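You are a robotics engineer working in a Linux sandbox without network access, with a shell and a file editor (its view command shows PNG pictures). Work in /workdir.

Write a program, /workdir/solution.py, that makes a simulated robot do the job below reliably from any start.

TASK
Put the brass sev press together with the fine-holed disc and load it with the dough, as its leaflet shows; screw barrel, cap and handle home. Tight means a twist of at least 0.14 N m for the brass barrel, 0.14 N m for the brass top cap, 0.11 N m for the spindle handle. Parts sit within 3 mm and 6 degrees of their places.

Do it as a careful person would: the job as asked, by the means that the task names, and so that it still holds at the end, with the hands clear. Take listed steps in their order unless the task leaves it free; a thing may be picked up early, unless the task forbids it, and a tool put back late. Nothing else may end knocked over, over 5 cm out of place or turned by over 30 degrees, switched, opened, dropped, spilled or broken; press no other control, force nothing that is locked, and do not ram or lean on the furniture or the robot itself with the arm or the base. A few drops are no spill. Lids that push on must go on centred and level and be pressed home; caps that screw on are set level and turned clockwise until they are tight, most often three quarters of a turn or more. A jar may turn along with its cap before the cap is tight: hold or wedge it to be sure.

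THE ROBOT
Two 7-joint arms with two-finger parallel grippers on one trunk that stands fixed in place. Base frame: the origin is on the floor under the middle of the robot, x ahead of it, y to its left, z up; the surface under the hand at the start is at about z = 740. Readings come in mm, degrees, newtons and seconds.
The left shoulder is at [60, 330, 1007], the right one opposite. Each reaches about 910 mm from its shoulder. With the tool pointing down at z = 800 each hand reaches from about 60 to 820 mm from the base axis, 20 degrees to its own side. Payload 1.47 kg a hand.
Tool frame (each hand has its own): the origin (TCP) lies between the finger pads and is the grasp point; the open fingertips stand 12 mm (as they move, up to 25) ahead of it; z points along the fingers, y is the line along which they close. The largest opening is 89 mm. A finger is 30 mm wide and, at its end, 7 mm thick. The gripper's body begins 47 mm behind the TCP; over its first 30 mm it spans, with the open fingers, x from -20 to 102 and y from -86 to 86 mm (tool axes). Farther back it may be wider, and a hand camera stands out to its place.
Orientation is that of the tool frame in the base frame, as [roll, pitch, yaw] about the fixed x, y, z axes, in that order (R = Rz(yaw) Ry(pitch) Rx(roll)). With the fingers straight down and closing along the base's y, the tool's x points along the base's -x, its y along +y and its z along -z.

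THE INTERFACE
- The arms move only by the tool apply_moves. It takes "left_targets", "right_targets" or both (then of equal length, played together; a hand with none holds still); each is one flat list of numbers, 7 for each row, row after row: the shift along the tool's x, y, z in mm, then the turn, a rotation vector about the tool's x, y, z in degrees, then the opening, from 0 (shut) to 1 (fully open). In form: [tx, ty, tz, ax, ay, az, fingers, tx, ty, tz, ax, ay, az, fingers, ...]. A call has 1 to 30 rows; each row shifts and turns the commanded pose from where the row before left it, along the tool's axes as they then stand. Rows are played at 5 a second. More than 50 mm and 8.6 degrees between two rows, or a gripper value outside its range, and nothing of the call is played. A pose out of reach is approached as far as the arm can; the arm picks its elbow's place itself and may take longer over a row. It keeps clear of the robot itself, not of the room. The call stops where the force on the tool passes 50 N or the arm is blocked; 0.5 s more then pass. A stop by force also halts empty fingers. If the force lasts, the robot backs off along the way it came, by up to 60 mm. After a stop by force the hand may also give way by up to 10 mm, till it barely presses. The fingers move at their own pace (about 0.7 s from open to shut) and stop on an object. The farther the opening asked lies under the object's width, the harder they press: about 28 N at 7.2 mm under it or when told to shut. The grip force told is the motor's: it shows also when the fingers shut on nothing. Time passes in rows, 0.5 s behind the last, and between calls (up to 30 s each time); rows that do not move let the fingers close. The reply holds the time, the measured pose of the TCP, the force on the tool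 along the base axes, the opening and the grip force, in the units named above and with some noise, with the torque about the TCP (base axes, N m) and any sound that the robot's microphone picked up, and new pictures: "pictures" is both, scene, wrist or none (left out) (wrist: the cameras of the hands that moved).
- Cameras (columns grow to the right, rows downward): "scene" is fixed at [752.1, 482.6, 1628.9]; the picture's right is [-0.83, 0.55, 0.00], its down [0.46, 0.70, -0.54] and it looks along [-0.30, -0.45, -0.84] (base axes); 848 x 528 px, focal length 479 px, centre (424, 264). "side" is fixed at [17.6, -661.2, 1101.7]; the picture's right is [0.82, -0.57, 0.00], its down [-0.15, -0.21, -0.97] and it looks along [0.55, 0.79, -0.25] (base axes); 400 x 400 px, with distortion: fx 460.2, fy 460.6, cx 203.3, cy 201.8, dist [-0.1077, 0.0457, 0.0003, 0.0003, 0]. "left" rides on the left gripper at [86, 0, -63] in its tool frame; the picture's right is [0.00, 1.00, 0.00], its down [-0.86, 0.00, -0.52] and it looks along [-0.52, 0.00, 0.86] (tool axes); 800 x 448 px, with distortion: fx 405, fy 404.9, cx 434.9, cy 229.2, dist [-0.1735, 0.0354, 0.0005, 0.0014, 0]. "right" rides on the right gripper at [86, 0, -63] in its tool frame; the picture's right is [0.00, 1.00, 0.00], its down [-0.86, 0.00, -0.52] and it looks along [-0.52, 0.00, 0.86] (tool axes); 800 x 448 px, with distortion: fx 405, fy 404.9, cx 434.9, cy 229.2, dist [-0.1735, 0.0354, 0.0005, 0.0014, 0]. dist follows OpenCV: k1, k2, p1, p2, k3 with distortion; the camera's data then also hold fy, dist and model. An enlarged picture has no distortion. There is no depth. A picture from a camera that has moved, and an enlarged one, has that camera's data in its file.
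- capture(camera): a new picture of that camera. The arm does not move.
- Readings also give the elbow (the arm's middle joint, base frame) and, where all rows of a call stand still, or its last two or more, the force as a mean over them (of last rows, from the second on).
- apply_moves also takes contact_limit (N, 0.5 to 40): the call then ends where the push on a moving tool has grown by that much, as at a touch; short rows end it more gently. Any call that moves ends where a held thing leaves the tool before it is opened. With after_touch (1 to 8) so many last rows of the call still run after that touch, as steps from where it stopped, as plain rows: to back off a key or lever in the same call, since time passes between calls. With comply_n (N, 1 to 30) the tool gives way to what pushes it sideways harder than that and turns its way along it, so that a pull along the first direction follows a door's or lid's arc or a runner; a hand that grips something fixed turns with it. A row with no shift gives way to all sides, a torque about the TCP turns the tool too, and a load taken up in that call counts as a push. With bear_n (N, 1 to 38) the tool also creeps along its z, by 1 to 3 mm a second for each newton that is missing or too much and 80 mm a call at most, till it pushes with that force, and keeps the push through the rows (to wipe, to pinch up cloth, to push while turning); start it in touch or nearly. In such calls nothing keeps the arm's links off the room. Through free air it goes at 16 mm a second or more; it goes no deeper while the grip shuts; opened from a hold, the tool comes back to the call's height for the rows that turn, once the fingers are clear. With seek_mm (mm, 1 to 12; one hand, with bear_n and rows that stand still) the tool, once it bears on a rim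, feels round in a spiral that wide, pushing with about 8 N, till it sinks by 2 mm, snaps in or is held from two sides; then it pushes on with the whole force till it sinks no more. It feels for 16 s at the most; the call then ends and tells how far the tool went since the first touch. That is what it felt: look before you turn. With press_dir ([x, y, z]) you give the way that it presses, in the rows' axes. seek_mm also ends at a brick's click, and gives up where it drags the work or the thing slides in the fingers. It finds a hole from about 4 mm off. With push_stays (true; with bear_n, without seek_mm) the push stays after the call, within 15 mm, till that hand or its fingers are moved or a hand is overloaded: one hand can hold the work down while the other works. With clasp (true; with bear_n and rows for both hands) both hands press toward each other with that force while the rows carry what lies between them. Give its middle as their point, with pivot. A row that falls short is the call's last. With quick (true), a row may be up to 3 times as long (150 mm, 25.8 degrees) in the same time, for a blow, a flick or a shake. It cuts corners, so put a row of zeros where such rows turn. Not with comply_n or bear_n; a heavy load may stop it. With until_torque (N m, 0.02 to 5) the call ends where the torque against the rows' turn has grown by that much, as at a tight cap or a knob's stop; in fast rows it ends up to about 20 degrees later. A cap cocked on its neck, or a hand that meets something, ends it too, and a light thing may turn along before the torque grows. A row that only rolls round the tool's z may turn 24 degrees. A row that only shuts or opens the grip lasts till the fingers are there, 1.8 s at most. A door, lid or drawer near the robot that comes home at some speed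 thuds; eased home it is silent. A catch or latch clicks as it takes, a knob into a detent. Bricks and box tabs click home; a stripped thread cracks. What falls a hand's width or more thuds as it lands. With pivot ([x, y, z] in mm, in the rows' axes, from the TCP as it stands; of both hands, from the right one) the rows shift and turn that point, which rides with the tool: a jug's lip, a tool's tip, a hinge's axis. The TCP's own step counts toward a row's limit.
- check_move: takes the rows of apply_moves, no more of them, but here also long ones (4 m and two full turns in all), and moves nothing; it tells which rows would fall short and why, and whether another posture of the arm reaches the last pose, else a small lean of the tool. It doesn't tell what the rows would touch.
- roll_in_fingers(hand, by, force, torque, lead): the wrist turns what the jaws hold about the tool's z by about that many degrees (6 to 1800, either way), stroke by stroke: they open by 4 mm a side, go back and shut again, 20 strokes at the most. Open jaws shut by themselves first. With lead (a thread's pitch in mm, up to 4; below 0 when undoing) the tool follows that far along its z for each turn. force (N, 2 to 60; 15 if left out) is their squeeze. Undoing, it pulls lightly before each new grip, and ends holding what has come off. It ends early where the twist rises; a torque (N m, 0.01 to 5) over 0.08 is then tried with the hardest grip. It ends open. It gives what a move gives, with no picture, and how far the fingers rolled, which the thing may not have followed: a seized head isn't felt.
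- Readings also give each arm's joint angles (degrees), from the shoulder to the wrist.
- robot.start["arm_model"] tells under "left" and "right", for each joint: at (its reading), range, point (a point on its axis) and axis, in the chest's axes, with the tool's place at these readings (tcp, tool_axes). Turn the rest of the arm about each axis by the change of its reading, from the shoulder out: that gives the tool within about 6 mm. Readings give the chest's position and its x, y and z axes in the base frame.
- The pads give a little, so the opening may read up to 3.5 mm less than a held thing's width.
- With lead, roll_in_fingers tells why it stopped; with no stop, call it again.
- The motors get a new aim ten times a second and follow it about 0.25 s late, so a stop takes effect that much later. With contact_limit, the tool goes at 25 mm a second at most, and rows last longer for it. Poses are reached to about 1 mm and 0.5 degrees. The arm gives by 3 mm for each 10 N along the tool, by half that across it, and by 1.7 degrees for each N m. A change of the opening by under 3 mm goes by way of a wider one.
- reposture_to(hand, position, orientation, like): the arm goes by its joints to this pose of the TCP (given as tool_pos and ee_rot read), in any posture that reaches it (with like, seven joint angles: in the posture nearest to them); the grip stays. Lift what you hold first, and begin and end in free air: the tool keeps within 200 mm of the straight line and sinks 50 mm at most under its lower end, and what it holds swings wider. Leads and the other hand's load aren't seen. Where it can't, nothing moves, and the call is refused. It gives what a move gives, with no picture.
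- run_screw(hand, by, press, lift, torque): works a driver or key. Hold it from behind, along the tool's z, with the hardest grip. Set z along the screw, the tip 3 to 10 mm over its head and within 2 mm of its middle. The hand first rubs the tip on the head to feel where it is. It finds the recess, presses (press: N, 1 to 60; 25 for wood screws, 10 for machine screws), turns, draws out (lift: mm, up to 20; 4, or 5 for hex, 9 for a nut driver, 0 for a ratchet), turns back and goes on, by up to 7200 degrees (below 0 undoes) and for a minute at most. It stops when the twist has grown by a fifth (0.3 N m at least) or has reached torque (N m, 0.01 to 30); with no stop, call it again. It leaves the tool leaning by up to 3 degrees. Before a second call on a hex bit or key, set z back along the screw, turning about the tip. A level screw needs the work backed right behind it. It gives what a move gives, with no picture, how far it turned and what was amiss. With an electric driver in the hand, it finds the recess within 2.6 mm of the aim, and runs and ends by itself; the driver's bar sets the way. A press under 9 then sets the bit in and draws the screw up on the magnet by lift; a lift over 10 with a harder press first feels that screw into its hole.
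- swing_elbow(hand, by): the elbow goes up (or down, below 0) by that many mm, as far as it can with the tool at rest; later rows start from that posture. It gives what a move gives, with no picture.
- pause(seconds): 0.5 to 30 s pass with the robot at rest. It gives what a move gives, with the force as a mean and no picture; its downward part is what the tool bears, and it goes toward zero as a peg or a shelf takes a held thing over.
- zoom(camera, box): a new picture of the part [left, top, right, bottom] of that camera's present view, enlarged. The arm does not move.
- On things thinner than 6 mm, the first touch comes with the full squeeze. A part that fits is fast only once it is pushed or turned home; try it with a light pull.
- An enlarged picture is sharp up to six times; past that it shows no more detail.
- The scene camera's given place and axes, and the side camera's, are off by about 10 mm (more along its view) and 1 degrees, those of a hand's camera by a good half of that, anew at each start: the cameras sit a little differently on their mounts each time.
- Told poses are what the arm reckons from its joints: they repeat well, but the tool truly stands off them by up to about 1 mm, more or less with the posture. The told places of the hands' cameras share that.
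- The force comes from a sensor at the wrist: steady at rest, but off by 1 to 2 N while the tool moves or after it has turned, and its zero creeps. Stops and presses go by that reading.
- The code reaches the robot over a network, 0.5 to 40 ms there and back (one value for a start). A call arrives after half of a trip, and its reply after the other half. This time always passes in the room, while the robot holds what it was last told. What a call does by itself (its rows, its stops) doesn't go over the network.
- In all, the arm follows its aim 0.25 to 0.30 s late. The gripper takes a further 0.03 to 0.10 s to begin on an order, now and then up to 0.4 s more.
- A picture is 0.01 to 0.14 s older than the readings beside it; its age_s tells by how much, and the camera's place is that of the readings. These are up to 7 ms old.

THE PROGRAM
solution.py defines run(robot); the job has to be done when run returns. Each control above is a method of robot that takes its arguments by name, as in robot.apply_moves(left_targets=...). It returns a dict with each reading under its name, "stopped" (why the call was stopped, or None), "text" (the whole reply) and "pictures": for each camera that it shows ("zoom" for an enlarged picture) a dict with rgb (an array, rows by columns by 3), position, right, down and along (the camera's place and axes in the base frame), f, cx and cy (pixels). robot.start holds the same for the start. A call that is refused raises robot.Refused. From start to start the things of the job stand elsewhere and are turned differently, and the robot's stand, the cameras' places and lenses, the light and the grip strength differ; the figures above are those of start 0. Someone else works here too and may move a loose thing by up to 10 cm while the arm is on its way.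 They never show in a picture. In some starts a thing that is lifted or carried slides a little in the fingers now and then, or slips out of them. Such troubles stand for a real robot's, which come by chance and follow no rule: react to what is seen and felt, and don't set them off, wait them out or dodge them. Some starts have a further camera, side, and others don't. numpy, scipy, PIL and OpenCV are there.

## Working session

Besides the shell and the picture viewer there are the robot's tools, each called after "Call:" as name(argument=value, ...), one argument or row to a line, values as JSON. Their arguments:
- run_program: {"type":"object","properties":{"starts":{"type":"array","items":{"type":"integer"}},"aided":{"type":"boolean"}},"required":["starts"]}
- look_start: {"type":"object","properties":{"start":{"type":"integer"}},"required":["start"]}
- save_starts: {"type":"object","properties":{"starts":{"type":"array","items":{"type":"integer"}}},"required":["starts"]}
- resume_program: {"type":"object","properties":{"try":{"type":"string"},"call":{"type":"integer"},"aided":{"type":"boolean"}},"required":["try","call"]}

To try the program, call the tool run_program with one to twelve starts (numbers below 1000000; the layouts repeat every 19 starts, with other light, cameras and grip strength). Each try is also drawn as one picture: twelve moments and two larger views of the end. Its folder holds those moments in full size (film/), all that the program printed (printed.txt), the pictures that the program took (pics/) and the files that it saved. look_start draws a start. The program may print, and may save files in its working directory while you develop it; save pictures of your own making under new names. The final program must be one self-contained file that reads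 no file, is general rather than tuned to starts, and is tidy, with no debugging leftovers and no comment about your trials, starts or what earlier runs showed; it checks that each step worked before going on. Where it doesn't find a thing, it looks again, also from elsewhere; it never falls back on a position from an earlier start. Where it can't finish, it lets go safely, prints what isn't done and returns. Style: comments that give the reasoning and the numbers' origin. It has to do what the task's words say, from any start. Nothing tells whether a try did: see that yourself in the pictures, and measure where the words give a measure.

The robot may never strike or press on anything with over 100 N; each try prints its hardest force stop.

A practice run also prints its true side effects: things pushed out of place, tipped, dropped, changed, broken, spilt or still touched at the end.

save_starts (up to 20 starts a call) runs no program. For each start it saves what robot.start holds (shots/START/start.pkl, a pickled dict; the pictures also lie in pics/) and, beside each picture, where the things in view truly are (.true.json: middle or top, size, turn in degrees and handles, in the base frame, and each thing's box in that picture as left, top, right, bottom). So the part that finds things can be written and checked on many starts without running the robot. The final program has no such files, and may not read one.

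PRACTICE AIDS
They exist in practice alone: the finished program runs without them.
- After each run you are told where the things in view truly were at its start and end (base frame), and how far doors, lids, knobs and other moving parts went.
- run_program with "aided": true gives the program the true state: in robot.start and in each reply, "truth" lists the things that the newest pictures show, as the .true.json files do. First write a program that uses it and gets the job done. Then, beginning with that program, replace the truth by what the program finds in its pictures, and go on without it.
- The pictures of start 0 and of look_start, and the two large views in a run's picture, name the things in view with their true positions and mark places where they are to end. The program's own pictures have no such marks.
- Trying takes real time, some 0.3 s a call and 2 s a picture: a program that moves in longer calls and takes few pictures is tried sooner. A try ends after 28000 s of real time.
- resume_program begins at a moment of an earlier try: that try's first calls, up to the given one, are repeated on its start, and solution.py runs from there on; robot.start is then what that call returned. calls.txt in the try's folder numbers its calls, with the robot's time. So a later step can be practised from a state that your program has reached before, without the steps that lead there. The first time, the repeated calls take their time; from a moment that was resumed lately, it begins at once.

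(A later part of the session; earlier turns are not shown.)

```bash
cd /workdir && cat src/b3_search.py src/c_arm.py
```

```text
# ----------------------------------------------------------------------------
# Finding things in a picture
# ----------------------------------------------------------------------------

# The right shape finds edges along three quarters of its outline or more, a wrong one along about half.
SURE = 0.67


def warmth(view):
    """How much redder than the blue board each pixel is: the table 0.25, wood 0.5, brass and dough 0.7."""
    colour = cv2.GaussianBlur(view.rgb.astype(np.float32), (0, 0), 1.5)
    red_for_blue = (colour[..., 0] - colour[..., 2]) / (colour[..., 0] + colour[..., 2] + 20.0)
    return red_for_blue - np.percentile(red_for_blue, 1.0)


class Board:
    """The blue board on which the parts are laid out, pieced together from wide views."""

    CELL = 5.0

    def __init__(self):
        x, y = np.meshgrid(np.arange(100.0, 950.0, self.CELL), np.arange(-700.0, 700.0, self.CELL))
        self.cells = np.dstack([x, y, np.full_like(x, BOARD_TOP)])
        self.blue = np.zeros(x.shape, np.uint8)     # in any view
        self.bare = np.zeros(x.shape, np.uint8)     # blue in the newest view
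        # Until the board is seen, it may be anywhere in front of the robot.
        self.middle = self.cells.mean((0, 1))
        self.sides = np.eye(3)[:2]
        self.half_size = (self.cells[-1, -1] - self.middle)[:2]

    def add(self, view):
        seen = view.shows(self.cells)
        values = sample(warmth(view), view.project(self.cells))
        # Where the board is out of view, nothing stands out as blue from the rest.
        if not seen.any() or np.percentile(values[seen], 75) < 0.2:
            return
        self.bare[seen] = values[seen] < 0.17
        self.blue |= cv2.morphologyEx(np.uint8(seen & (values < 0.11)), cv2.MORPH_OPEN, np.ones((5, 5)))
        count, labels, stats, _ = cv2.connectedComponentsWithStats(self.blue)
        if count > 1:
            areas = stats[1:, cv2.CC_STAT_AREA]
            patches = np.isin(labels, 1 + np.flatnonzero(areas > 0.1 * areas.max()))
            middle, size, turn = cv2.minAreaRect(np.float32(self.cells[patches][:, :2]))
            self.middle = np.array([*middle, BOARD_TOP])
            self.sides = np.array([level_direction(turn), level_direction(turn + 90)])
            self.half_size = np.array(size) / 2

    def bare_spots(self):
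        """Places, 30 mm apart, with 35 mm of bare board all round."""
        roomy = cv2.erode(self.bare & self.blue, cv2.getStructuringElement(cv2.MORPH_ELLIPSE, (15, 15)))
        return self.cells[::6, ::6][roomy[::6, ::6] > 0]

    def extent(self, direction):
        """How far the board reaches from its middle in a direction."""
        return float(np.abs(self.sides @ direction) @ self.half_size)

    def outside(self, points):
        """How far points lie beyond the board's edge; negative on the board."""
        return (np.abs((points - self.middle) @ self.sides.T) - self.half_size).max(-1)


def spots_in(view, board, height, margin, known=()):
    """Places at some height, about 25 mm apart, where a view shows something that isn't yet accounted for."""
    points = board.cells[::2, ::2] + UP * (height - BOARD_TOP)
    warm = warmth(view)
    striking = np.float32((warm > 0.45) | (view.rgb.min(2) > 235))    # coloured, or white with glare
    not_blue = np.float32(warm > 0.17)
    for part in known:
        hull = cv2.convexHull(np.int32(view.project(part.skeleton())))
        for mask in (striking, not_blue):
            cv2.fillConvexPoly(mask, hull, 0.0)
    pixels, outside = view.project(points), board.outside(points)
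    weight = cv2.blur(sample(striking, pixels) + sample(not_blue, pixels) * (outside < -20.0), (3, 3))
    weight *= view.shows(points) & (outside < margin)
    spots = []
    while weight.max() > 0.3:
        spots.append(points[np.unravel_index(weight.argmax(), weight.shape)])
        weight[np.linalg.norm(points - spots[-1], axis=2) < 25.0] = 0.0
    return spots


def attitudes(tilts, step):
    """Axes that are tilted by the given angles toward all sides, about `step` degrees apart.

    Their x stays level, as the bar of a handle does that lies on the table.
    """
    return [Rotation.from_euler("xz", (tilt, side), degrees=True).as_matrix()
            for tilt in tilts
            for side in np.linspace(0, 360, int(360 * np.sin(np.radians(tilt)) / step) + 1, endpoint=False)]


def ranked(parts):
    return sorted(parts, key=lambda part: -part.support)


def best_of(parts):
    return max(parts, key=lambda part: part.support, default=None)


def best_guesses(view, name, level, spots, poses):
    """The three places and poses at which a wide view looks most like a part resting at some level."""
    guesses, shifts = [], grid(18.0, 2.0)
    for axes in poses:
        part = Part(name, UP * level, axes).rested(level)
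        stride = 1 if len(poses) == 1 else 1 + len(part.skeleton()) // 150
        guesses += [slide(view, part.moved((spot - part.middle) * LEVEL), shifts, (), stride) for spot in spots]
    guesses = [slide(view, guess, grid(3.0, 1.0)) for guess in ranked(guesses)[:100]]
    for guess in guesses:
        guess.support *= view.shows(guess.skeleton()[::4]).mean()
    best = []
    for guess in ranked(guesses):
        if guess.support > 0.35 and all(np.linalg.norm(guess.top - other.top) > 20.0 for other in best):
            best.append(guess)
    return best[:3]


def recognise(view, guess, reach, lean=0.0, others=()):
    """A part's pose in a close view, from a guess that may be off by `reach` mm and `lean` degrees."""
    leeway = np.repeat([3.0, 4.0], 3)

    def slid(parts):
        return ranked(slide(view, part, grid(reach, 1.25), others) for part in parts)

    def refined(part):
        part = slide(view, part, sight_grid(view, part, 4.0, min(reach + 4.0, 16.0)), others)
        return fit(view, part, leeway, others, (2.5, 2.0, 1.2, 0.7, 0.5))

    likely = [guess, guess.righted()] if 2.0 < guess.tilt < lean + 5.0 else [guess]
    turned = [guess.moved(0, guess.axes @ np.degrees(np.cross(UP, axes[:, 2])))
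              for axes in attitudes(np.arange(10.0, lean + 1.0, 10.0), 12.0)]
    if guess.name == "handle" and reach > 10.0:
        turned += [guess.moved(0, guess.up * spin) for spin in range(-85, 95, 5)]
    part = best_of(map(refined, slid(likely) + slid(turned)[:3]))
    # A rim's two edges lie 3 mm apart, and a fit may lock onto the wrong one. A hop of
    # that size frees it, or a swing of its foot about its top.
    for _ in range(4):
        if not 0.35 < part.support < 0.92:
            break
        hops = [part.moved(3.0 * side * way) for side in (-1, 1)
                for way in (part.up, unit(view.position - part.top), unit((view.position - part.top) * LEVEL))]
        hops += [part.moved(np.cross(part.up, np.radians(turn)) * part.height / 2, turn)
                 for turn in (*part.axes.T[:2] * 3.0, *part.axes.T[:2] * -3.0)]
        hopped = best_of(fit(view, hop, leeway, others) for hop in hops)
        gain, part = hopped.support - part.support, best_of([part, hopped])
        if gain < 0.03:
            break
    return part


def holes_in(view, disc):
    """Where on a disc's face there are small holes. The fine disc has 37, the others a star or two slots."""
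    face = grid(20.0, 0.2, disc.axes.T[:2]).reshape(201, 201, 3) + disc.top
    grey = sample(cv2.cvtColor(view.rgb, cv2.COLOR_RGB2GRAY).astype(np.float32), view.project(face))
    steel = cv2.morphologyEx(grey, cv2.MORPH_CLOSE, np.ones((19, 19)))
    _, _, stats, middles = cv2.connectedComponentsWithStats(np.uint8(cv2.blur(grey, (3, 3)) < 0.8 * steel))
    sizes, middles = stats[:, [cv2.CC_STAT_WIDTH, cv2.CC_STAT_HEIGHT]] * 0.2, middles * 0.2 - 20.0
    return middles[np.all((sizes > 0.9) & (sizes < 4.0), axis=1) & (np.linalg.norm(middles, axis=1) < 19.0)]


def is_sure(view, part):
    return part.support >= SURE and (part.name != "disc" or len(holes_in(view, part)) >= 15)


def disc_lies_at(view, disc):
    """Whether the outer 18 holes show as their circle of 15.2 mm radius, which they don't on a tilted disc."""
    holes = holes_in(view, disc)
    if len(holes) < 25:
        return False
    middles = grid(2.0, 0.2)[:, None, :2]
    return (np.abs(np.linalg.norm(holes - middles, axis=2) - 15.2) < 0.35).sum(1).max() >= 15


def own_support(view, part, others):
    """The share of a part's outline that finds edges, leaving out where it runs along other things' edges."""
    theirs = KDTree(view.project(np.vstack([other.outline(view)[0] for other in others])))
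    sought, found = (np.sum(theirs.query(pixels)[0] > 1.8 * view.scale(part.middle)) for pixels in
                     (view.project(part.outline(view, others)[0]), EdgeMatch(view, part, 0.5, others).pixels))
    return found / max(sought, 40)


def find_in_press(view, home, press):
    """A part as it sits in or on the press, anywhere from its home up to the mouth; None if it isn't there."""
    if home.name == "disc":
        # Its outline is lost among its reflections in the ring's wall.
        if disc_lies_at(view, home):
            return home
    else:
        part = fit(view, slide(view, home, grid(4.0, 0.75), press), np.repeat([2.0, 1.0], 3), press)
        if is_sure(view, part):
            return part
    rises = np.arange(4.0, press[-1].top[2] - home.foot[2] + 8.0, 10.0)
    parts = [recognise(view, home.moved(UP * rise), 8.0, 20.0, press) for rise in rises]
    return best_of(part for part in parts if is_sure(view, part) and own_support(view, part, press) > SURE)

# ----------------------------------------------------------------------------
# Moving
# ----------------------------------------------------------------------------

class Rig:
    """The robot together with its newest readings."""

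    def __init__(self, robot):
        self.robot = robot
        self.readings = robot.start

    def call(self, control, **arguments):
        try:
            reply = getattr(self.robot, control)(**arguments)
        except self.robot.Refused as refusal:
            raise Trouble(f"{control} was refused: {refusal}") from refusal
        if "left_tool_pos" in reply:
            self.readings = reply
        return reply


class Arm:
    """One arm, driven by poses in the base frame.

    Its "heading" is the azimuth of the hand camera, counted from the line that
    runs from the shoulder to the hand. With the tool pointing down this is close
    to the angle of joint 7, so turning from one heading to another never runs
    that joint into its end.
    """

    def __init__(self, rig, side):
        start = rig.robot.start
        model = start["arm_model"][side]
        self.rig = rig
        self.side = side
        self.sign = 1.0 if side == "left" else -1.0
        self.shoulder = np.array(start["chest position"]) + np.array(model["point"][0]) @ start["chest axes"]
        self.wrist_sign = -np.sign(np.dot(model["axis"][6], model["tool_axes"][2]))
        self.opening = FULL_OPENING     # as last asked for
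        self.bearing_down = False
        self.mount = np.zeros(6)        # how the camera sits off its told place: mm, degrees
        self.first_view = View(start["pictures"][side], self)

    def reading(self, name):
        return np.array(self.rig.readings[f"{self.side}_{name}"], float)

    @property
    def position(self):
        return self.reading("tool_pos")

    @property
    def axes(self):
        return Rotation.from_euler("xyz", self.reading("ee_rot"), degrees=True).as_matrix()

    @property
    def back(self):
        """The direction from the fingertips to the wrist."""
        return -self.axes[:, 2]

    @property
    def width(self):
        return float(self.reading("grip_width"))

    @property
    def wrist(self):
        """Joint 7, counted anticlockwise as seen from above."""
        return float(self.wrist_sign * self.reading("joint angles")[6])

    @property
    def heading(self):
        camera = azimuth(swing(self.back, UP) @ self.axes[:, 0])
        return self.wrist + wrap(camera - self.bearing(self.position) - self.wrist)

    def bearing(self, position):
        return azimuth(position - self.shoulder)

    def heading_toward(self, camera_azimuth, position):
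        """The heading that has the camera toward an azimuth; the elbow lends the wrist 15 degrees outward."""
        return wrap(camera_azimuth - self.bearing(position) - 15.0 * self.sign) + 15.0 * self.sign

    def row(self, shift=(0, 0, 0), turn=(0, 0, 0)):
        return [*shift, *turn, self.opening / FULL_OPENING]

    def play(self, rows, **options):
        """Plays rows, 30 to a call. Returns why they were stopped, or None."""
        for first in range(0, len(rows), 30):
            flat = [float(value) for row in rows[first:first + 30] for value in row]
            stopped = self.rig.call("apply_moves", **{f"{self.side}_targets": flat}, **options)["stopped"]
            if stopped:
                return stopped
        return None

    def rows_to(self, position, heading=None, back=UP, speed=150.0, eased=True):
        """Rows along the straight line to a pose. Without a heading the tool keeps its yaw."""
        here, axes = self.position, self.axes
        start, start_lean, start_yaw = here, swing_vector(UP, self.back), self.heading + self.bearing(here)
        turn = 0.0 if heading is None else heading + self.bearing(position) - start_yaw
        lean = swing_vector(UP, back) - start_lean
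        # Five rows a second; easing makes the middle ones 1.5 times the mean, so
        # 5.5 degrees a row stays under the limit of 8.6.
        count = int(max(np.linalg.norm(position - here) / (speed / 5), (abs(turn) + np.linalg.norm(lean)) / 5.5)) + 1
        rows = []
        for share in np.arange(1, count + 1) / count:
            if eased:
                share = share * share * (3 - 2 * share)
            point = start + share * (position - start)
            turned = rotation(start_lean + share * lean) @ tool_axes(start_yaw + share * turn)
            rows.append(self.row(axes.T @ (point - here),
                                 Rotation.from_matrix(axes.T @ turned).as_rotvec(degrees=True)))
            here, axes = point, turned
        return rows

    def reaches(self, position, back=UP):
        """Whether a pose is within reach.

        By the arm's model, the two long links add up to 649 mm, and the wrist lies
        247 mm behind the TCP and 76 mm beside the tool's axis.
        """
        out = position + back * 247.0 - self.shoulder
        along = out @ back
        return 170.0 < np.hypot(along, np.linalg.norm(out - back * along) - 76.0) < 645.0

    def move(self, position, heading=None, back=UP, speed=150.0):
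        """A move through free air. A second pass makes up for a start in touch with something."""
        for _ in range(2):
            stopped = self.play(self.rows_to(position, heading, back, speed))
            if stopped:
                raise Trouble(stopped)
            if np.linalg.norm(self.position - position) < 2.0:
                return
        if np.linalg.norm(self.position - position) > 5.0:
            raise Trouble(f"the {self.side} hand fell short of {np.round(position)}")

    def feel_to(self, position, back=UP, speed=25.0, limit=4.0):
        """A slow move that ends at the first touch. Returns whether it touched."""
        stopped = self.play(self.rows_to(position, None, back, speed, eased=False), contact_limit=limit)
        if stopped and "as was asked" not in stopped:
            raise Trouble(stopped)
        return bool(stopped)

    def settle_at(self, position, back=UP, within=0.6):
        """Arrives within so many mm sideways.

        The joints stick and slip, so each arrival is some 0.4 mm off and a tiny step
        does nothing. Each correction therefore rides on a hop of 3 mm.
        """
        self.feel_to(position, back)
        for _ in range(5):
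            error = (position - self.position) * LEVEL
            if np.linalg.norm(error) < within:
                break
            stopped = self.play([self.row(self.axes.T @ step) for step in (0.7 * error + 3 * UP, -3 * UP)])
            if stopped:
                raise Trouble(stopped)

    def unwind(self):
        """Turns joints 1 and 3 back; with the upper arm upright they wind up against each other, move by move."""
        joints = self.reading("joint angles")
        if abs(joints[2]) > 30.0:
            lean = joints[1] * np.cos(np.radians(joints[2]))
            like = [self.bearing(self.position), lean, 0.0, joints[3], 0.0, joints[5], self.wrist_sign * self.heading]
            # If it is refused, the present posture will do for now.
            with suppress(Trouble):
                self.rig.call("reposture_to", hand=self.side, position=self.position.tolist(),
                              orientation=self.reading("ee_rot").tolist(), like=np.array(like).tolist())

    def rise(self, height):
        """Straight up until the TCP is at least that high."""
        if self.position[2] < height - 2.0:
            self.move(at_height(self.position, height), back=self.back, speed=100.0)

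    def grip(self, opening):
        self.opening = float(np.clip(opening, 0.0, FULL_OPENING))
        self.play([self.row()] * 2)

    def holds(self, width):
        """Whether the fingers have stopped on a thing that wide; the pads give up to 3.5 mm."""
        return self.width > self.opening + 1.5 and -3.5 < self.width - width < 2.5

    def roll(self, clockwise):
        """Turns the hand quickly about its own axis, in free air."""
        count = int(abs(clockwise) / 22.0) + 1
        stopped = self.play([self.row(turn=(0, 0, clockwise / count))] * count + [self.row()])
        if stopped:
            raise Trouble(stopped)

    def bear(self, rows, force, **options):
        """Plays rows while pushing straight down with a force. The push stays afterwards.

        Under load the arm gives way mostly by pivoting at the shoulder. Its aim has
        to creep along that arc, or the push would also shove the work outward.
        """
        out = self.position - self.shoulder
        arc = unit(level_direction(azimuth(out)) * out[2] - UP * np.hypot(out[0], out[1]))
        self.bearing_down = True
        return self.play(rows, bear_n=force, press_dir=(self.axes.T @ arc).tolist(), push_stays=True, **options)

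    def ease(self):
        """Takes a lasting push back; opened under it, the hand would plunge."""
        if self.bearing_down:
            self.bear([self.row()] * 6, 1.5)
            self.bearing_down = False

    def twist(self, centre, clockwise, force, step=8.4, **options):
        """Turns about the vertical through a point while bearing down. Returns whether the torque ended it."""
        if not self.bearing_down:
            self.bear([self.row()] * 4, force)
        count = int(clockwise / step) + 1
        turn = self.axes.T @ -UP * clockwise / count
        # Gives way to the sideways force, by the stated 0.15 mm a newton, lest the work be dragged.
        give = self.axes.T @ (0.15 * self.reading("force") * LEVEL)
        pivot = self.axes.T @ ((centre - self.position) * LEVEL)
        rows = [self.row(give, turn)] + [self.row(turn=turn)] * (count - 1)
        stopped = self.bear(rows, force, pivot=pivot.tolist(), **options)
        if stopped and "torque grew" not in stopped:
            raise Trouble(stopped)
        return bool(stopped)

    def look(self):
        return View(self.rig.call("capture", camera=self.side)["pictures"][self.side], self)

    def zoom(self, part, margin, *more):
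        """An enlarged view of a part and any more points, with so many mm to spare all round."""
        # The camera rides on the tool, so the start's view serves to place the box.
        camera = self.first_view
        camera.set_mount(self.mount)
        points = (np.vstack([part.skeleton(), *more]) - self.position) @ self.axes
        points = points @ camera.tool[1].T + camera.tool[0]
        pixels, spare = camera.project(points), margin * camera.scale(points.mean(0))
        box = np.clip([pixels.min(0) - spare, pixels.max(0) + spare], 0, camera.rgb.shape[1::-1]).astype(int)
        if np.any(box[1] - box[0] < 16):
            return self.look()
        return View(self.rig.call("zoom", camera=self.side, box=box.ravel().tolist())["pictures"]["zoom"], self)


def gripper_boxes(opening):
    """Opposite corners, in the tool's frame, of boxes round one half of the gripper."""
    return np.array([((-15, opening / 2, -20), (15, opening / 2 + 14, tip_reach(opening))),     # finger
                     ((-20, -50, -50), (20, opening / 2 + 42, -18)),                           # its links
                     ((-22, -50, -80), (22, 86, -47)),                                         # body
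                     ((-50, -50, -300), (50, 55, -80)),                                        # wrist
                     ((0, -50, -300), (104, 30, -45)),                                         # camera
                     ((-120, -50, -300), (120, 120, -200))])                                   # forearm's end


def clearance(position, axes, opening, points):
    """How far the gripper, at a pose and on its way there along its z, stays from some points."""
    local = (points - position) @ axes
    local[:, 1] = np.abs(local[:, 1])
    boxes = gripper_boxes(opening)
    beyond = np.maximum(boxes[:, :1] - local, local - boxes[:, 1:])
    return float(np.min(np.linalg.norm(np.maximum(beyond, 0), axis=2) + np.minimum(beyond.max(2), 0)))
```

```bash
cd /workdir && cat src/d_bench.py
```

```text
# ----------------------------------------------------------------------------
# Knowing where things are
# ----------------------------------------------------------------------------

STEPS = ("disc", "barrel", "dough", "piston", "cap", "handle")

# The height of each part's foot over the ring's foot in the finished press.
HOME = {"ring": 0.0, "disc": 8.0, "barrel": 10.8, "dough": 9.5, "piston": 69.3, "cap": 94.0, "handle": 99.0}

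# With the TCP this high the fingertips pass 15 mm over the capped press and all loose things.
TRAVEL_HEIGHT = BLOCK_TOP + 160.0
# From here a hand's camera sees the whole depth of the board.
SURVEY_HEIGHT = BOARD_TOP + 280.0

# The tilts at which a part can come to rest: on the board's edge or the block's, on its side, upside down.
FALLEN_TILTS = {"disc": (0, 15, 30), "barrel": (15, 75, 90, 105, 180), "dough": (20, 75, 90), "handle": (75, 88, 100),
                "piston": (20, 40, 90, 110, 130, 150, 180), "cap": (15, 30, 90, 155, 180)}


class Bench:
    """The two arms and what they have found out about the table."""

    def __init__(self, robot):
        self.rig = Rig(robot)
        self.arms = [Arm(self.rig, "right"), Arm(self.rig, "left")]
        self.arm = None         # the arm at work; the other one is parked
        self.board = Board()
        self.loose = {}         # the parts that lie about, by name
        self.others = []        # the spare discs and the handle's stand
        self.base = None        # the foot of the ring
        self.block = None       # where it stood at first, on its block
        self.built = ["ring"]
        self.in_hand = None     # the part that the working hand holds, in the tool's frame
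        for picture in robot.start["pictures"].values():
            self.board.add(View(picture))

    def at_home(self, name):
        return Part(name, self.base + UP * HOME[name])

    def press(self):
        """The outer parts of the press as it now stands, from the bottom up."""
        if self.base is None:
            return []
        return [self.at_home(name) for name in self.built if name in ("ring", "barrel", "cap")]

    def things(self, but=None):
        """All that is known to stand on the table, but for the named loose part or the "press"."""
        loose = [part for name, part in self.loose.items() if name != but]
        return loose + self.others + (self.press() if but != "press" else [])

    def around(self, part):
        """The things that may hide some of a part from a camera."""
        things = [thing for thing in self.things()
                  if thing.name != part.name and np.linalg.norm(thing.middle - part.middle) < 130.0]
        if part.name == "ring" and "disc" in self.built:
            things.append(Part("disc", part.at(HOME["disc"])))
        return things

    def obstacles(self, but=None, block=False):
        """Points on all the things, on the leaflet that leans back from just beyond the board, and on the block."""
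        far = self.board.middle + level_direction(0) * (self.board.extent(level_direction(0)) + 25.0)
        if but in self.loose:
            far[0] = max(far[0], self.loose[but].middle[0] + 20.0)
        leaflet = far + leaning(0, 36) * 330.0 + grid(330.0, 15.0, np.array([leaning(0, 36), level_direction(90)]))
        points = [leaflet[leaflet[:, 2] < SURVEY_HEIGHT]] + [part.skeleton()[::2] for part in self.things(but)]
        if block:
            covered = self.board.cells[(self.board.blue | self.board.bare) == 0] + UP * (BLOCK_TOP - BOARD_TOP)
            points.append(covered[np.linalg.norm(covered - self.block, axis=1) < 120.0])
        return np.vstack(points)

    def clearest_heading(self, position, opening, but=None, back=UP, near=0.0, headings=range(-120, 121, 10)):
        """The heading that keeps the gripper farthest from other things; 25 mm counts as far enough."""
        points = self.obstacles(but)
        return max(headings, key=lambda heading: -abs(heading - near) / 40 + min(25.0, clearance(
            position, tool_axes(heading + self.arm.bearing(position), back), opening, points)))

    def nearest_arm(self, point):
        return min(self.arms, key=lambda arm: np.linalg.norm(point - arm.shoulder))

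    def park(self, arm):
        """Takes an arm out of the other one's way, to the front of its own shoulder."""
        arm.rise(TRAVEL_HEIGHT)
        place = arm.shoulder + [300.0, arm.sign * 40.0 + 0.6 * self.board.middle[1], 0.0]
        arm.move(at_height(place, SURVEY_HEIGHT), arm.sign * 90)
        arm.unwind()

    def use(self, arm):
        if arm is not self.arm:
            self.park(self.arms[arm is self.arms[0]])
            self.arm = arm

    def viewpoints(self, arm):
        """Places and headings from which an arm sees its half of the board; the first two cover all of it."""
        end = self.board.extent(level_direction(90))
        for ahead, aside, camera in ((0, 90, 90), (0, end - 30, 90), (130, end - 110, 0), (130, 50, 0),
                                     (-30, end - 130, -90), (-30, 0, -90)):
            place = at_height(self.board.middle + [ahead, arm.sign * aside, 0], SURVEY_HEIGHT)
            places = (place + (arm.shoulder - place) * LEVEL * share for share in np.arange(0.0, 1.0, 0.03))
            place = next(place for place in places if arm.reaches(place))
            yield place, np.clip(wrap(arm.sign * camera - arm.bearing(place)), -120, 120)

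    def view_from(self, arm, place, heading):
        self.use(arm)
        arm.rise(TRAVEL_HEIGHT)
        if self.in_hand is None:
            arm.opening = FULL_OPENING
        arm.move(place, heading)
        arm.unwind()
        view = arm.look()
        self.board.add(view)
        return view

    def confirm(self, guess, reach, lean=0.0):
        """Looks closely at a supposed part. Returns its pose, or None if it isn't there."""
        view = self.arm.zoom(guess, reach + 6.0)
        part = recognise(view, guess, reach, lean, self.around(guess))
        return part if is_sure(view, part) else None

    def find_press(self):
        """Finds the ring, or the press so far as it is built, anywhere on the board."""
        name = [name for name in self.built if name in ("ring", "barrel", "cap")][-1]
        level = BLOCK_TOP + HOME[name]
        self.base = None
        for viewpoint in self.viewpoints(self.arm):
            view = self.view_from(self.arm, *viewpoint)
            spots = spots_in(view, self.board, Part(name, UP * level).middle[2], 0.0)
            for guess in best_guesses(view, name, level, spots, [np.eye(3)]):
                part = self.confirm(guess, 16.0)
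                if part:
                    self.base = part.foot - UP * HOME[name]
                    if self.block is None:
                        self.block = at_height(self.base, BLOCK_TOP)
                    return
        raise Trouble(f"the {name} is nowhere to be seen")

    def calibrate(self):
        """Learns how the working hand's camera sits, and where the ring is.

        Turning the hand over the ring shows the camera's sideways error; views from
        two heights and off the middle show its tilt; a touch gives the true height.
        """
        arm, matches = self.arm, []

        def sight():
            ring = self.at_home("ring")
            view = arm.zoom(ring, 22.0)
            seen = recognise(view, ring, 22.0)
            if seen.support > SURE:
                matches.append(EdgeMatch(view, seen, 0.6))
                mount, ring, misfit = fit_mount(matches, ring)
                if misfit > 1.0:
                    raise Trouble("the views of the ring don't agree")
                arm.mount, self.base = mount, ring.foot

        self.base[2] = min(BLOCK_TOP, BOARD_TOP, key=lambda level: abs(level - self.base[2]))
        aside = level_direction(arm.bearing(self.base)) * -55.0
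        arm.move(self.base + aside + UP * 190.0, arm.sign * 90)
        for turn in (90, 90, 0, -90, -90):
            sight()
            if turn:
                arm.roll(arm.sign * turn)
            else:
                arm.move(at_height(self.base, BLOCK_TOP + 110.0))
        sight()
        if len(matches) < 4:
            raise Trouble("the ring is hard to make out")

        # Opened to 52 mm, the fingertips come down on the ring's rim.
        touch = self.at_home("ring").top + UP * tip_reach(52.0)
        arm.opening = 52.0
        arm.move(at_height(touch, BLOCK_TOP + 120.0), self.clearest_heading(touch, 52.0, "press", near=arm.heading))
        arm.feel_to(touch + UP * 4.0, limit=2.5)
        touched = arm.feel_to(touch - UP * 4.0, speed=5.0, limit=2.5)
        height = arm.position[2] - tip_reach(arm.width) - self.at_home("ring").height
        if not touched or abs(height - self.base[2]) > 3.5:
            raise Trouble("the ring's rim wasn't felt where it was seen")
        self.base[2] = height
        sight()

    def scan(self, view, names, fallen=False):
        """Notes those of the named parts that a wide view from the working hand shows."""
        def search(tilts, margin):
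            guesses = []
            for name in tilts.keys() & set(names) - self.loose.keys():
                # The discs are laid out on pedestals about as high as the block.
                level = BLOCK_TOP if name == "disc" and not fallen else BOARD_TOP
                poses = attitudes(tilts[name], 12.0)
                middle = Part(name, UP, poses[len(poses) // 2]).rested(level).middle
                spots = spots_in(view, self.board, middle[2], margin, self.things())
                guesses += best_guesses(view, name, level, spots, poses)
            for guess in ranked(guesses):
                self.note(guess)

        if fallen:
            search(FALLEN_TILTS, 150.0)
            return
        if "handle" in names and not self.stand():
            names = [*names, "stand"]
        # Upright first: what is found so needn't be sought in other poses.
        search(dict.fromkeys(("disc", "barrel", "dough", "piston", "cap", "stand"), [0]), 40.0)
        if "handle" in names and self.stand() and view.shows(self.stand().at(95.0)):
            self.note(Part("handle", self.stand().foot))
        search({"cap": [18], "piston": [25]}, 40.0)

    def note(self, guess):
        """Looks closely at a guess and, if it holds, remembers the part."""
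        for thing in self.things():
            if thing.name == guess.name != "disc" or np.linalg.norm(guess.middle - thing.middle) < thing.radius:
                return
        view = self.arm.zoom(guess, 14.0)
        part = recognise(view, guess, 16.0, 10.0, self.around(guess))
        # With so many poses to try, a fallen part needs more to show for it.
        if part.support < SURE + 0.05 * (part.tilt > 40.0) or not TABLE_TOP - 10 < part.bottom < BLOCK_TOP + 15:
            return
        if part.name != "stand" and is_sure(view, part):
            self.loose[part.name] = part
        elif abs(part.bottom - (BOARD_TOP if part.name == "stand" else BLOCK_TOP)) < 8.0:
            self.others.append(part)

    def stand(self):
        return next((thing for thing in self.others if thing.name == "stand"), None)

    def missing(self):
        return [name for name in STEPS if name not in self.built and name not in self.loose]

    def get_ready(self, arm):
        """Calibrates a hand and has it look over its half of the board."""
        self.use(arm)
        for attempt in range(4):
            try:
                if attempt or self.base is None:
                    self.find_press()
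                    # An uncalibrated camera can't tell the block from the board; the touch can.
                    self.base[2] = BOARD_TOP if attempt == 2 else BLOCK_TOP
                self.calibrate()
                break
            except Trouble as trouble:
                print(f"Looking for the ring again: {trouble}.")
        else:
            raise Trouble("the foot ring could not be measured")
        for viewpoint in list(self.viewpoints(arm))[:2]:
            self.scan(self.view_from(arm, *viewpoint), self.missing())

    def search_for(self, name):
        """Looks for a part from where the hand is, and then from all the viewpoints."""
        def views():
            yield self.arm.look()
            arms = sorted(self.arms, key=lambda arm: arm is not self.arm)
            for some in (slice(2), slice(2, None)):
                for arm in arms:
                    for viewpoint in list(self.viewpoints(arm))[some]:
                        yield self.view_from(arm, *viewpoint)

        for view in views():
            if name == "disc":
                # Glare may have hidden the holes of a disc that was taken for a spare one.
                self.others = [thing for thing in self.others if thing.name != "disc"]
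            self.scan(view, self.missing())
            if name not in self.loose:
                self.scan(view, [name], fallen=True)
            if name in self.loose:
                return
        raise Trouble(f"the {name} is nowhere to be seen")
```

```bash
cd /workdir && cat src/e_job.py
```

```text
# ----------------------------------------------------------------------------
# Putting the press together
# ----------------------------------------------------------------------------

# How high over its foot the fingertips take a part, its width there, and the opening
# asked for: the thin disc and the soft dough get about half the full squeeze. On the
# barrel the tips are just over its collar and on the cap just over its lid, so that
# they can bear on these.
Grip = namedtuple("Grip", "tips width opening")
GRIPS = {"ring": Grip(8.0, 59.0, 0.0), "disc": Grip(-2.5, 49.0, 43.0), "barrel": Grip(83.0, 50.0, 0.0),
         "dough": Grip(49.0, 40.0, 35.0), "piston": Grip(16.5, 14.0, 0.0), "cap": Grip(18.0, 22.0, 0.0),
         "handle": Grip(82.0, 16.0, 0.0)}

# A fallen part is taken across its waist: how far from its foot that may be, its width
# there, and how far the hand may then lean before its wrist would meet the table.
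Waist = namedtuple("Waist", "places width most_lean")
WAISTS = {"barrel": Waist((56.0, 46.0), 50.0, 85.0), "dough": Waist((38.0,), 40.0, 73.0),
          "piston": Waist((3.0,), 43.6, 68.0), "cap": Waist((8.0,), 59.0, 68.0),
          "handle": Waist((58.0, 48.0), 10.0, 90.0)}

# A thread's turns and pitch, the twist that the task calls tight, and the pushes with
# which it is run in and tightened. The ring slips on the block at about 0.008 N m for
# each newton on it, which also keeps a thread from being overdone. The handle has no
# shoulder to bear on and slides through the fingers above some 15 N.
Thread = namedtuple("Thread", "turns pitch tight push last_push")
THREADS = {"barrel": Thread(2, 2.0, 0.14, 26.0, 35.0), "cap": Thread(2, 2.0, 0.14, 24.0, 33.0),
           "handle": Thread(6, 1.5, 0.11, 10.0, 14.0)}


class Job(Bench):
    """The leaflet's steps."""

    def hold(self, part):
        self.in_hand = Part(part.name, (part.foot - self.arm.position) @ self.arm.axes, self.arm.axes.T @ part.axes)

    def held(self):
        return Part(self.in_hand.name, self.arm.position + self.arm.axes @ self.in_hand.foot,
                    self.arm.axes @ self.in_hand.axes)

    def release(self, opening):
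        self.arm.ease()
        self.arm.grip(opening)
        self.in_hand = None

    @staticmethod
    def grip_pose(part):
        """Where the TCP goes to take a part, and the tool's backward direction there."""
        grip = GRIPS[part.name]
        back = part.up if part.tilt > 4.0 else UP
        return part.at(grip.tips + 4.0) + back * (tip_reach(grip.width) - 4.0), back

    @staticmethod
    def bar_headings(arm, handle):
        """The two headings at which the handle's bar passes between the fingers."""
        heading = wrap(azimuth(handle.axes[:, 0]) - arm.bearing(handle.top))
        return [heading, wrap(heading + 180.0)]

    def approach(self, part):
        """Brings the working hand over a part. Returns the part as seen from there, or None."""
        arm, name = self.arm, part.name
        position, back = self.grip_pose(part) if part.tilt < 40.0 else (part.middle, UP)
        headings = range(-120, 121, 10)
        if name == "handle":
            headings = [heading for heading in self.bar_headings(arm, part) if abs(heading) < 130]
        heading = self.clearest_heading(position, GRIPS[name].width + 20.0, name, back, 60.0, headings)
        hover = position + back * max(TRAVEL_HEIGHT - position[2], 50.0) / back[2]
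        arm.rise(TRAVEL_HEIGHT)
        arm.opening = FULL_OPENING
        arm.move(hover, heading + arm.bearing(position) - arm.bearing(hover), back)
        arm.unwind()
        return self.confirm(part, 16.0, 20.0)

    def hover_over(self, name):
        """Brings the nearer hand over a loose part and makes sure of it. Returns the part."""
        for _ in range(4):
            if name not in self.loose:
                self.search_for(name)
            part = self.loose[name]
            self.use(self.nearest_arm(part.middle))
            seen = self.approach(part)
            if seen is None:
                del self.loose[name]
                continue
            self.loose[name] = seen
            if np.linalg.norm(seen.middle - part.middle) < 12.0 and angle_between(seen.up, part.up) < 8.0:
                return seen
        raise Trouble(f"the {name} isn't found again where it was seen")

    def close_on(self, part, width=None):
        grip = GRIPS[part.name]
        self.arm.grip(grip.opening)
        if not self.arm.holds(width or grip.width):
            raise Trouble(f"the fingers shut to {self.arm.width:.0f} mm on the {part.name}")
        self.hold(part)
        self.loose.pop(part.name, None)

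    def reach_for(self, part, position, back):
        """Goes along the tool's axis to 5 mm short of a grip. Returns the part as seen from there."""
        arm = self.arm
        arm.move(position + back * ((arm.position - position) @ back), back=back)
        if arm.feel_to(position + back * 5.0, back):
            self.loose.clear()
            raise Trouble(f"the hand touched something on its way down to the {part.name}")
        seen = self.confirm(part, 5.0)
        if seen is None or np.linalg.norm(seen.middle - part.middle) > 7.0:
            raise Trouble(f"the {part.name} is no longer between the fingers")
        return seen

    def pick(self, part):
        """Takes a standing part from the hand's place over it."""
        arm = self.arm
        arm.grip(GRIPS[part.name].width + 22.0 if part.name != "handle" else 50.0)
        position, back = self.grip_pose(part)
        part = self.reach_for(part, position, back)
        position = self.grip_pose(part)[0]
        arm.settle_at(position + back * 3.0, back)
        arm.feel_to(position, back)
        self.close_on(part)

    @staticmethod
    def waist_position(part, place, back):
        """Where the TCP goes to take a fallen part."""
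        waist, width = part.at(place), WAISTS[part.name].width
        # The tips go 7 mm past the widest place if their corners, when open, still clear the ground.
        corner = np.abs(tool_axes(azimuth(part.up), back)[2]) @ [7.0, width / 2 + 12.0, 0.0]
        return waist + back * (tip_reach(width) - min(7.0, (waist[2] - part.bottom - 1.0 - corner) / back[2]))

    def pick_fallen(self, part):
        """Takes a fallen part across its waist, with the camera and the hand's lean toward its top."""
        waist, points, choices = WAISTS[part.name], self.obstacles(part.name, block=True), []
        opening = waist.width + 15.0
        # The dough is the same either way up.
        ends = [part, part.moved(0, part.axes[:, 0] * 180.0)] if part.name == "dough" else [part]
        # What rolls may end against the leaflet, but can also be taken from one side.
        rolls = (0.0, -14.0, 14.0, -27.0, 27.0) if part.name in ("barrel", "dough") else (0.0,)
        for arm, end, place, lean, roll in product(self.arms, ends, waist.places, (0.0, 8.0, 16.0, 26.0), rolls):
            top = azimuth(end.up)
            back = rotation(level_direction(top) * roll) @ leaning(top, lean)
            position = self.waist_position(end, place, back)
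            heading = arm.heading_toward(top, position)
            if arm.reaches(position + back * 150.0, back):
                room = min(clearance(position, tool_axes(top, back), opening, points), 12.0)
                shortfall = max(end.tilt - lean - waist.most_lean, 0.0)
                merit = room - shortfall / 2 - (abs(lean - 16.0) + abs(roll)) / 8 - (heading / 90.0) ** 2
                choices.append((merit, arm, end, place, back, heading))
        if not choices:
            raise Trouble(f"the {part.name} lies out of reach")
        _, arm, part, place, back, heading = max(choices, key=lambda choice: choice[0])
        position = self.waist_position(part, place, back)
        hover = position + back * (TRAVEL_HEIGHT - position[2]) / back[2]
        self.use(arm)
        arm.opening = opening
        arm.move(hover, heading + arm.bearing(position) - arm.bearing(hover), back)
        part = self.reach_for(part, position, back)
        arm.feel_to(self.waist_position(part, place, back), back, speed=10.0)
        self.close_on(part, waist.width)

    def put_down(self):
        """Stands the held part on a bare spot of the board, or the handle in its stand."""
        arm, part, choices = self.arm, self.in_hand, []
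        stand = self.stand() if part.name == "handle" else None
        spots = [stand.top] if stand else [
            spot for spot in self.board.bare_spots()
            if all(np.linalg.norm((spot - thing.middle) * LEVEL) > 90.0 for thing in self.things())]
        lean = np.degrees(np.arctan2(part.up[0], -part.up[2]))
        lean = min(lean, WAISTS[part.name].most_lean) if lean > 40.0 else lean
        points = self.obstacles(block=True)
        high = TRAVEL_HEIGHT + (45.0 if lean > 40.0 else max(part.height - 20.0, 0.0))
        # A hand that leans far does so sideways, clear of the wrist's dead point in line with the forearm.
        for spot, heading in product(spots, [side * turn for side in (-1, 1) for turn in range(60, 136, 15)]):
            back = leaning(heading + arm.bearing(spot), -lean)
            axes = tool_axes(heading + arm.bearing(spot), back)
            wrist_corner = [-50.0, 0.0, -80.0] @ axes[2] - 10.0
            position = at_height(spot - axes @ part.middle, spot[2] - min(*part.skeleton() @ axes[2], wrist_corner))
            if arm.reaches(position, back) and arm.reaches(at_height(position, high), back):
                room = min(clearance(position, axes, arm.width + 20.0, points), 30.0)
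                merit = room - np.linalg.norm(position - arm.position) / 50 - abs(heading - arm.heading) / 50
                choices.append((merit, position, heading + arm.bearing(spot) - arm.bearing(position), back))
        if not choices:
            raise Trouble(f"there is no room to put the {part.name} down")
        _, position, heading, back = max(choices, key=lambda choice: choice[0])
        arm.rise(high)
        arm.move(at_height(position, high), heading, back)
        arm.move(position + UP * 25.0, back=back, speed=80.0)
        if stand:
            self.hold(self.confirm(self.held(), 6.0, 10.0) or self.held())
            if not any(self.lower_into(stand.top + offset, 16.0) for offset in spiral(14, 1.5)):
                raise Trouble("the handle catches on its stand")
        else:
            arm.feel_to(position - UP * 5.0, back, speed=12.0, limit=3.0)
        self.release(arm.width + 20.0)
        arm.move(arm.position + arm.back * 50.0, back=arm.back)
        arm.rise(high)
        arm.move(at_height(arm.position, TRAVEL_HEIGHT + 20.0))

    def restore_press(self):
        """Puts the press back if it has been moved to where a hand can't hold the handle over it."""
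        if np.linalg.norm(self.base - self.block) < 20.0 or all(arm.reaches(self.base + UP * 245) for arm in self.arms):
            return
        self.use(self.nearest_arm(self.base))
        arm, upper = self.arm, self.approach(self.press()[-1])
        if upper is None:
            self.find_press()
            return
        self.pick(upper)
        place = at_height(self.block, arm.position[2] + self.block[2] - self.base[2])
        self.in_hand = None
        arm.rise(place[2] + 5.0)
        arm.feel_to(place + UP * 5.0)
        arm.feel_to(at_height(arm.position, place[2] - 2.0), speed=8.0)
        self.release(arm.width + 16.0)
        self.base = at_height(arm.position, self.block[2])
        print("The press had been moved and is back where it stood.")

    def carry(self, foot):
        """Lifts the held part clear of what may be in its way and takes it, upright, to a place."""
        arm, part = self.arm, self.held()
        # A thing may have been moved by 100 mm since it was seen; the gripper is 60 mm wide of its axis.
        path = np.linspace(part.foot, foot, 20)
        tops = [thing.skeleton()[:, 2].max() for thing in self.things()
                if np.linalg.norm((path - thing.middle) * LEVEL, axis=1).min() < 160.0]
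        clear = max(foot[2], max(tops, default=0.0) + 12.0)
        arm.rise(arm.position[2] + clear - part.bottom)
        position = foot + UP * self.in_hand.foot[2]
        unturned = arm.heading + arm.bearing(arm.position) - arm.bearing(position)
        heading = self.clearest_heading(position - UP * 15.0, arm.width, "press", near=unturned)
        arm.move(position + UP * (clear - foot[2]), heading)
        if clear > foot[2] + 2.0 and arm.feel_to(position):
            raise Trouble(f"the {part.name} touched something before it reached the press")

    def measure_fit(self):
        """Measures the held part and the press under it in one picture."""
        guess, press = self.held(), self.press()
        view = self.arm.zoom(guess, 8.0, press[-1].top + grid(30.0, 30.0))
        part = recognise(view, guess, 4.0)
        if part.support < SURE + 0.05:
            part = max(part, recognise(view, guess, 14.0, 30.0), key=lambda each: each.support)
        if part.support < SURE - 0.1 or not self.arm.holds(GRIPS[part.name].width):
            raise Trouble(f"the {part.name} isn't seen in the fingers")
        self.hold(part)
        return self.track_press(view, [part])

    def track_press(self, view, others=()):
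        """Corrects the press's place by a close view. Returns whether the view shows it."""
        upper = self.press()[-1]
        others = [*others, *self.around(upper)]
        upper = fit(view, slide(view, upper, grid(7.0, 0.7), others), np.array([2.0, 2.0, 0.1, 0, 0, 0]), others)
        # Half hidden and in the hand's shadow, it shows fewer edges than a part in the open.
        if upper.support > 0.45:
            self.base = at_height(upper.foot, self.base[2])
        return upper.support > 0.45

    def bring_to_press(self):
        """Holds the part 14 mm over the press, from where the camera sees the mouth under it."""
        for _ in range(3):
            self.carry(self.press()[-1].top + UP * 14.0)
            if self.measure_fit():
                return
            self.find_press()
        raise Trouble("the press isn't seen under the hand")

    def lower_into(self, mouth, depth):
        """Lowers the held part upright into a mouth. Returns whether it went in that deep."""
        arm, part = self.arm, self.held()
        # A tilt under 1.2 degrees is within the error of measuring it.
        righting = swing(part.up, UP) if part.tilt > 1.2 else np.eye(3)
        back, position = righting @ arm.back, mouth + righting @ (arm.position - part.foot)
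        arm.settle_at(position + UP * 3.0, back, within=0.35)
        arm.feel_to(at_height(arm.position, position[2] - depth), back, speed=12.0, limit=3.0)
        if arm.position[2] < position[2] - depth + 3.0:
            return True
        arm.rise(position[2] + 14.0)
        return False

    def insert(self):
        """Sets the held part on its thread, or lets it drop the last bit where the fingers can't follow."""
        name = self.in_hand.name
        # If it catches on the rim, it is measured anew and tried a little to each side.
        for offset in spiral(9, 0.55):
            mouth = self.press()[-1].top
            if name in THREADS:
                depth = mouth[2] - self.at_home(name).foot[2] - THREADS[name].turns * THREADS[name].pitch + 1.0
            else:
                depth = self.in_hand.foot[2] - tip_reach(self.arm.width) - 1.5
            if self.lower_into(mouth + offset, depth):
                break
            if not self.measure_fit():
                self.bring_to_press()
        else:
            raise Trouble(f"the {name} catches on the rim")
        if name not in THREADS:
            self.release(self.arm.width + 12.0)

    def inspect(self, name, looks):
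        """Looks down on the press from up to so many sides. Returns the named part as it sits there, or None."""
        arm, home = self.arm, self.at_home(name)
        place = self.press()[-1].top + UP * (115.0 if name in ("barrel", "handle") else 70.0)
        place[2] = max(place[2], TRAVEL_HEIGHT)
        arm.rise(place[2])
        arm.opening = FULL_OPENING
        heading = np.clip(arm.heading, -120.0, 120.0)
        for _ in range(looks):
            # With the camera nearly overhead it sees down into the barrel.
            aside = level_direction(heading + arm.bearing(place)) * (45.0 if name in ("dough", "piston") else 0.0)
            arm.move(place - aside, heading)
            view = arm.zoom(self.press()[-1], 12.0, home.skeleton())
            part = find_in_press(view, home, self.press())
            if part:
                return part
            heading = (heading + 200.0) % 240.0 - 120.0
        return None

    def regrip(self, name):
        """Lets go of a part on its thread, turns the hand back and takes hold again."""
        arm = self.arm
        if self.in_hand:
            self.let_go_of_thread()
        turn = 135.0 - arm.wrist
        if name == "handle":
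            turn -= (arm.heading + turn - self.bar_headings(arm, self.loose[name])[0]) % 180.0
        arm.roll(-turn)
        part = self.see_on_thread(name)
        position = self.grip_pose(part)[0]
        arm.settle_at(position + UP * 3.0)
        arm.feel_to(position)
        self.close_on(part)

    def let_go_of_thread(self):
        """Opens the hand and lifts it off the shoulder that it bore on."""
        arm, part = self.arm, self.held()
        # The handle's bar needs the full opening to pass between the fingers.
        self.release(FULL_OPENING if part.name == "handle" else arm.width + 16.0)
        arm.rise(arm.position[2] + 8.0)
        self.loose[part.name] = part

    def see_on_thread(self, name):
        part = self.confirm(self.loose[name], 8.0)
        if part is None:
            raise Trouble(f"the {name} isn't seen on its thread")
        self.loose[name] = part
        self.base = at_height(part.middle, self.base[2])
        return part

    def screw_home(self, name):
        arm, thread = self.arm, THREADS[name]
        turned, best_twist, tightenings = 0.0, 0.0, 0
        while tightenings < 5:
            if self.in_hand is None or arm.wrist < -115.0:
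                self.regrip(name)
            # The torque's zero wanders as the wrist turns, so it is watched over short turns only.
            before = arm.heading
            resisted = arm.twist(self.held().middle, min(58.0, arm.wrist + 130.0), thread.push,
                                 until_torque=0.85 * thread.tight)
            turned += before - arm.heading
            if not resisted and turned < thread.turns * 360.0 + 30.0:
                continue
            tightenings += 1
            arm.bear([arm.row()] * 4, thread.last_push)
            for _ in range(2):
                arm.twist(self.held().middle, 6.0, thread.last_push, step=1.5)
            loaded = arm.reading("moment")[2]
            self.let_go_of_thread()
            best_twist = max(best_twist, loaded - arm.reading("moment")[2])
            proud = self.see_on_thread(name).foot[2] - self.at_home(name).foot[2]
            # A quarter more than is asked covers the error of the reading.
            if proud < 2.0 and best_twist >= thread.tight * (1.25 if tightenings < 3 else 1.0):
                print(f"The {name} is home, twisted with {best_twist:.2f} N m.")
                return
        raise Trouble(f"the {name} stands {proud:.1f} mm proud after a twist of {best_twist:.2f} N m")

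    def sits_right(self, part):
        """Whether a part lies in its place or, if it is screwed in, on its thread."""
        if part is None:
            return False
        thread = THREADS.get(part.name)
        offset = part.foot - self.at_home(part.name).foot
        return part.tilt < 5.0 and offset[2] < 2.5 + (thread.turns * thread.pitch if thread else 0.0)

    def set_in(self, name, retry):
        """Gets a part into its place or onto its thread."""
        # A part that slipped over the press may well have fallen into it.
        part = self.inspect(name, looks=1) if retry else None
        if part:
            self.loose[name] = part
        if self.sits_right(part):
            return
        self.restore_press()
        part = self.hover_over(name)
        # A quarter turn at a time rights a part that lies upside down.
        for _ in range(3):
            if part.tilt > 40.0:
                self.pick_fallen(part)
                self.put_down()
                part = self.hover_over(name)
        if part.tilt > 40.0:
            raise Trouble(f"the {name} doesn't stay upright")
        self.pick(part)
        self.bring_to_press()
        self.insert()
        if name not in THREADS and not self.sits_right(self.inspect(name, looks=3)):
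            raise Trouble(f"the {name} isn't seen to lie in its place")

    def install(self, name):
        """One step of the leaflet."""
        for attempt in range(6):
            seated = False
            try:
                self.set_in(name, retry=attempt > 0)
                seated = True
                if name in THREADS:
                    self.screw_home(name)
            except Trouble as trouble:
                print(f"Trouble with the {name}: {trouble}.")
                self.free_hand(put_down=not seated)
            else:
                self.loose.pop(name, None)
                self.built.append(name)
                return
        raise Trouble(f"the {name} could not be put in")

    def free_hand(self, put_down):
        """Lets go, after putting down what the hand may still carry, and lifts the hand clear."""
        arm = self.arm
        if put_down and self.in_hand and arm.width > arm.opening + 1.5:
            try:
                self.put_down()
            except Trouble as trouble:
                print(f"Setting it down here instead: {trouble}.")
                arm.feel_to(at_height(arm.position, BLOCK_TOP + 20.0), arm.back)
        self.release(arm.width + 12.0)
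        arm.rise(max(TRAVEL_HEIGHT, min(arm.position[2] + 30.0, SURVEY_HEIGHT - 20.0)))

    def build(self):
        first = self.nearest_arm(self.board.middle)
        for arm in sorted(self.arms, key=lambda arm: arm is not first):
            self.get_ready(arm)
        for name in STEPS:
            self.install(name)

    def withdraw(self):
        if self.arm:
            self.free_hand(put_down=True)
            self.park(self.arm)


def run(robot):
    job = Job(robot)
    for stage in (job.build, job.withdraw):
        try:
            stage()
        except Trouble as trouble:
            print(f"Stopped: {trouble}.")
    left = [name for name in STEPS if name not in job.built]
    print(f"Not done: {', '.join(left)}." if left else "The press is put together and loaded.")
```

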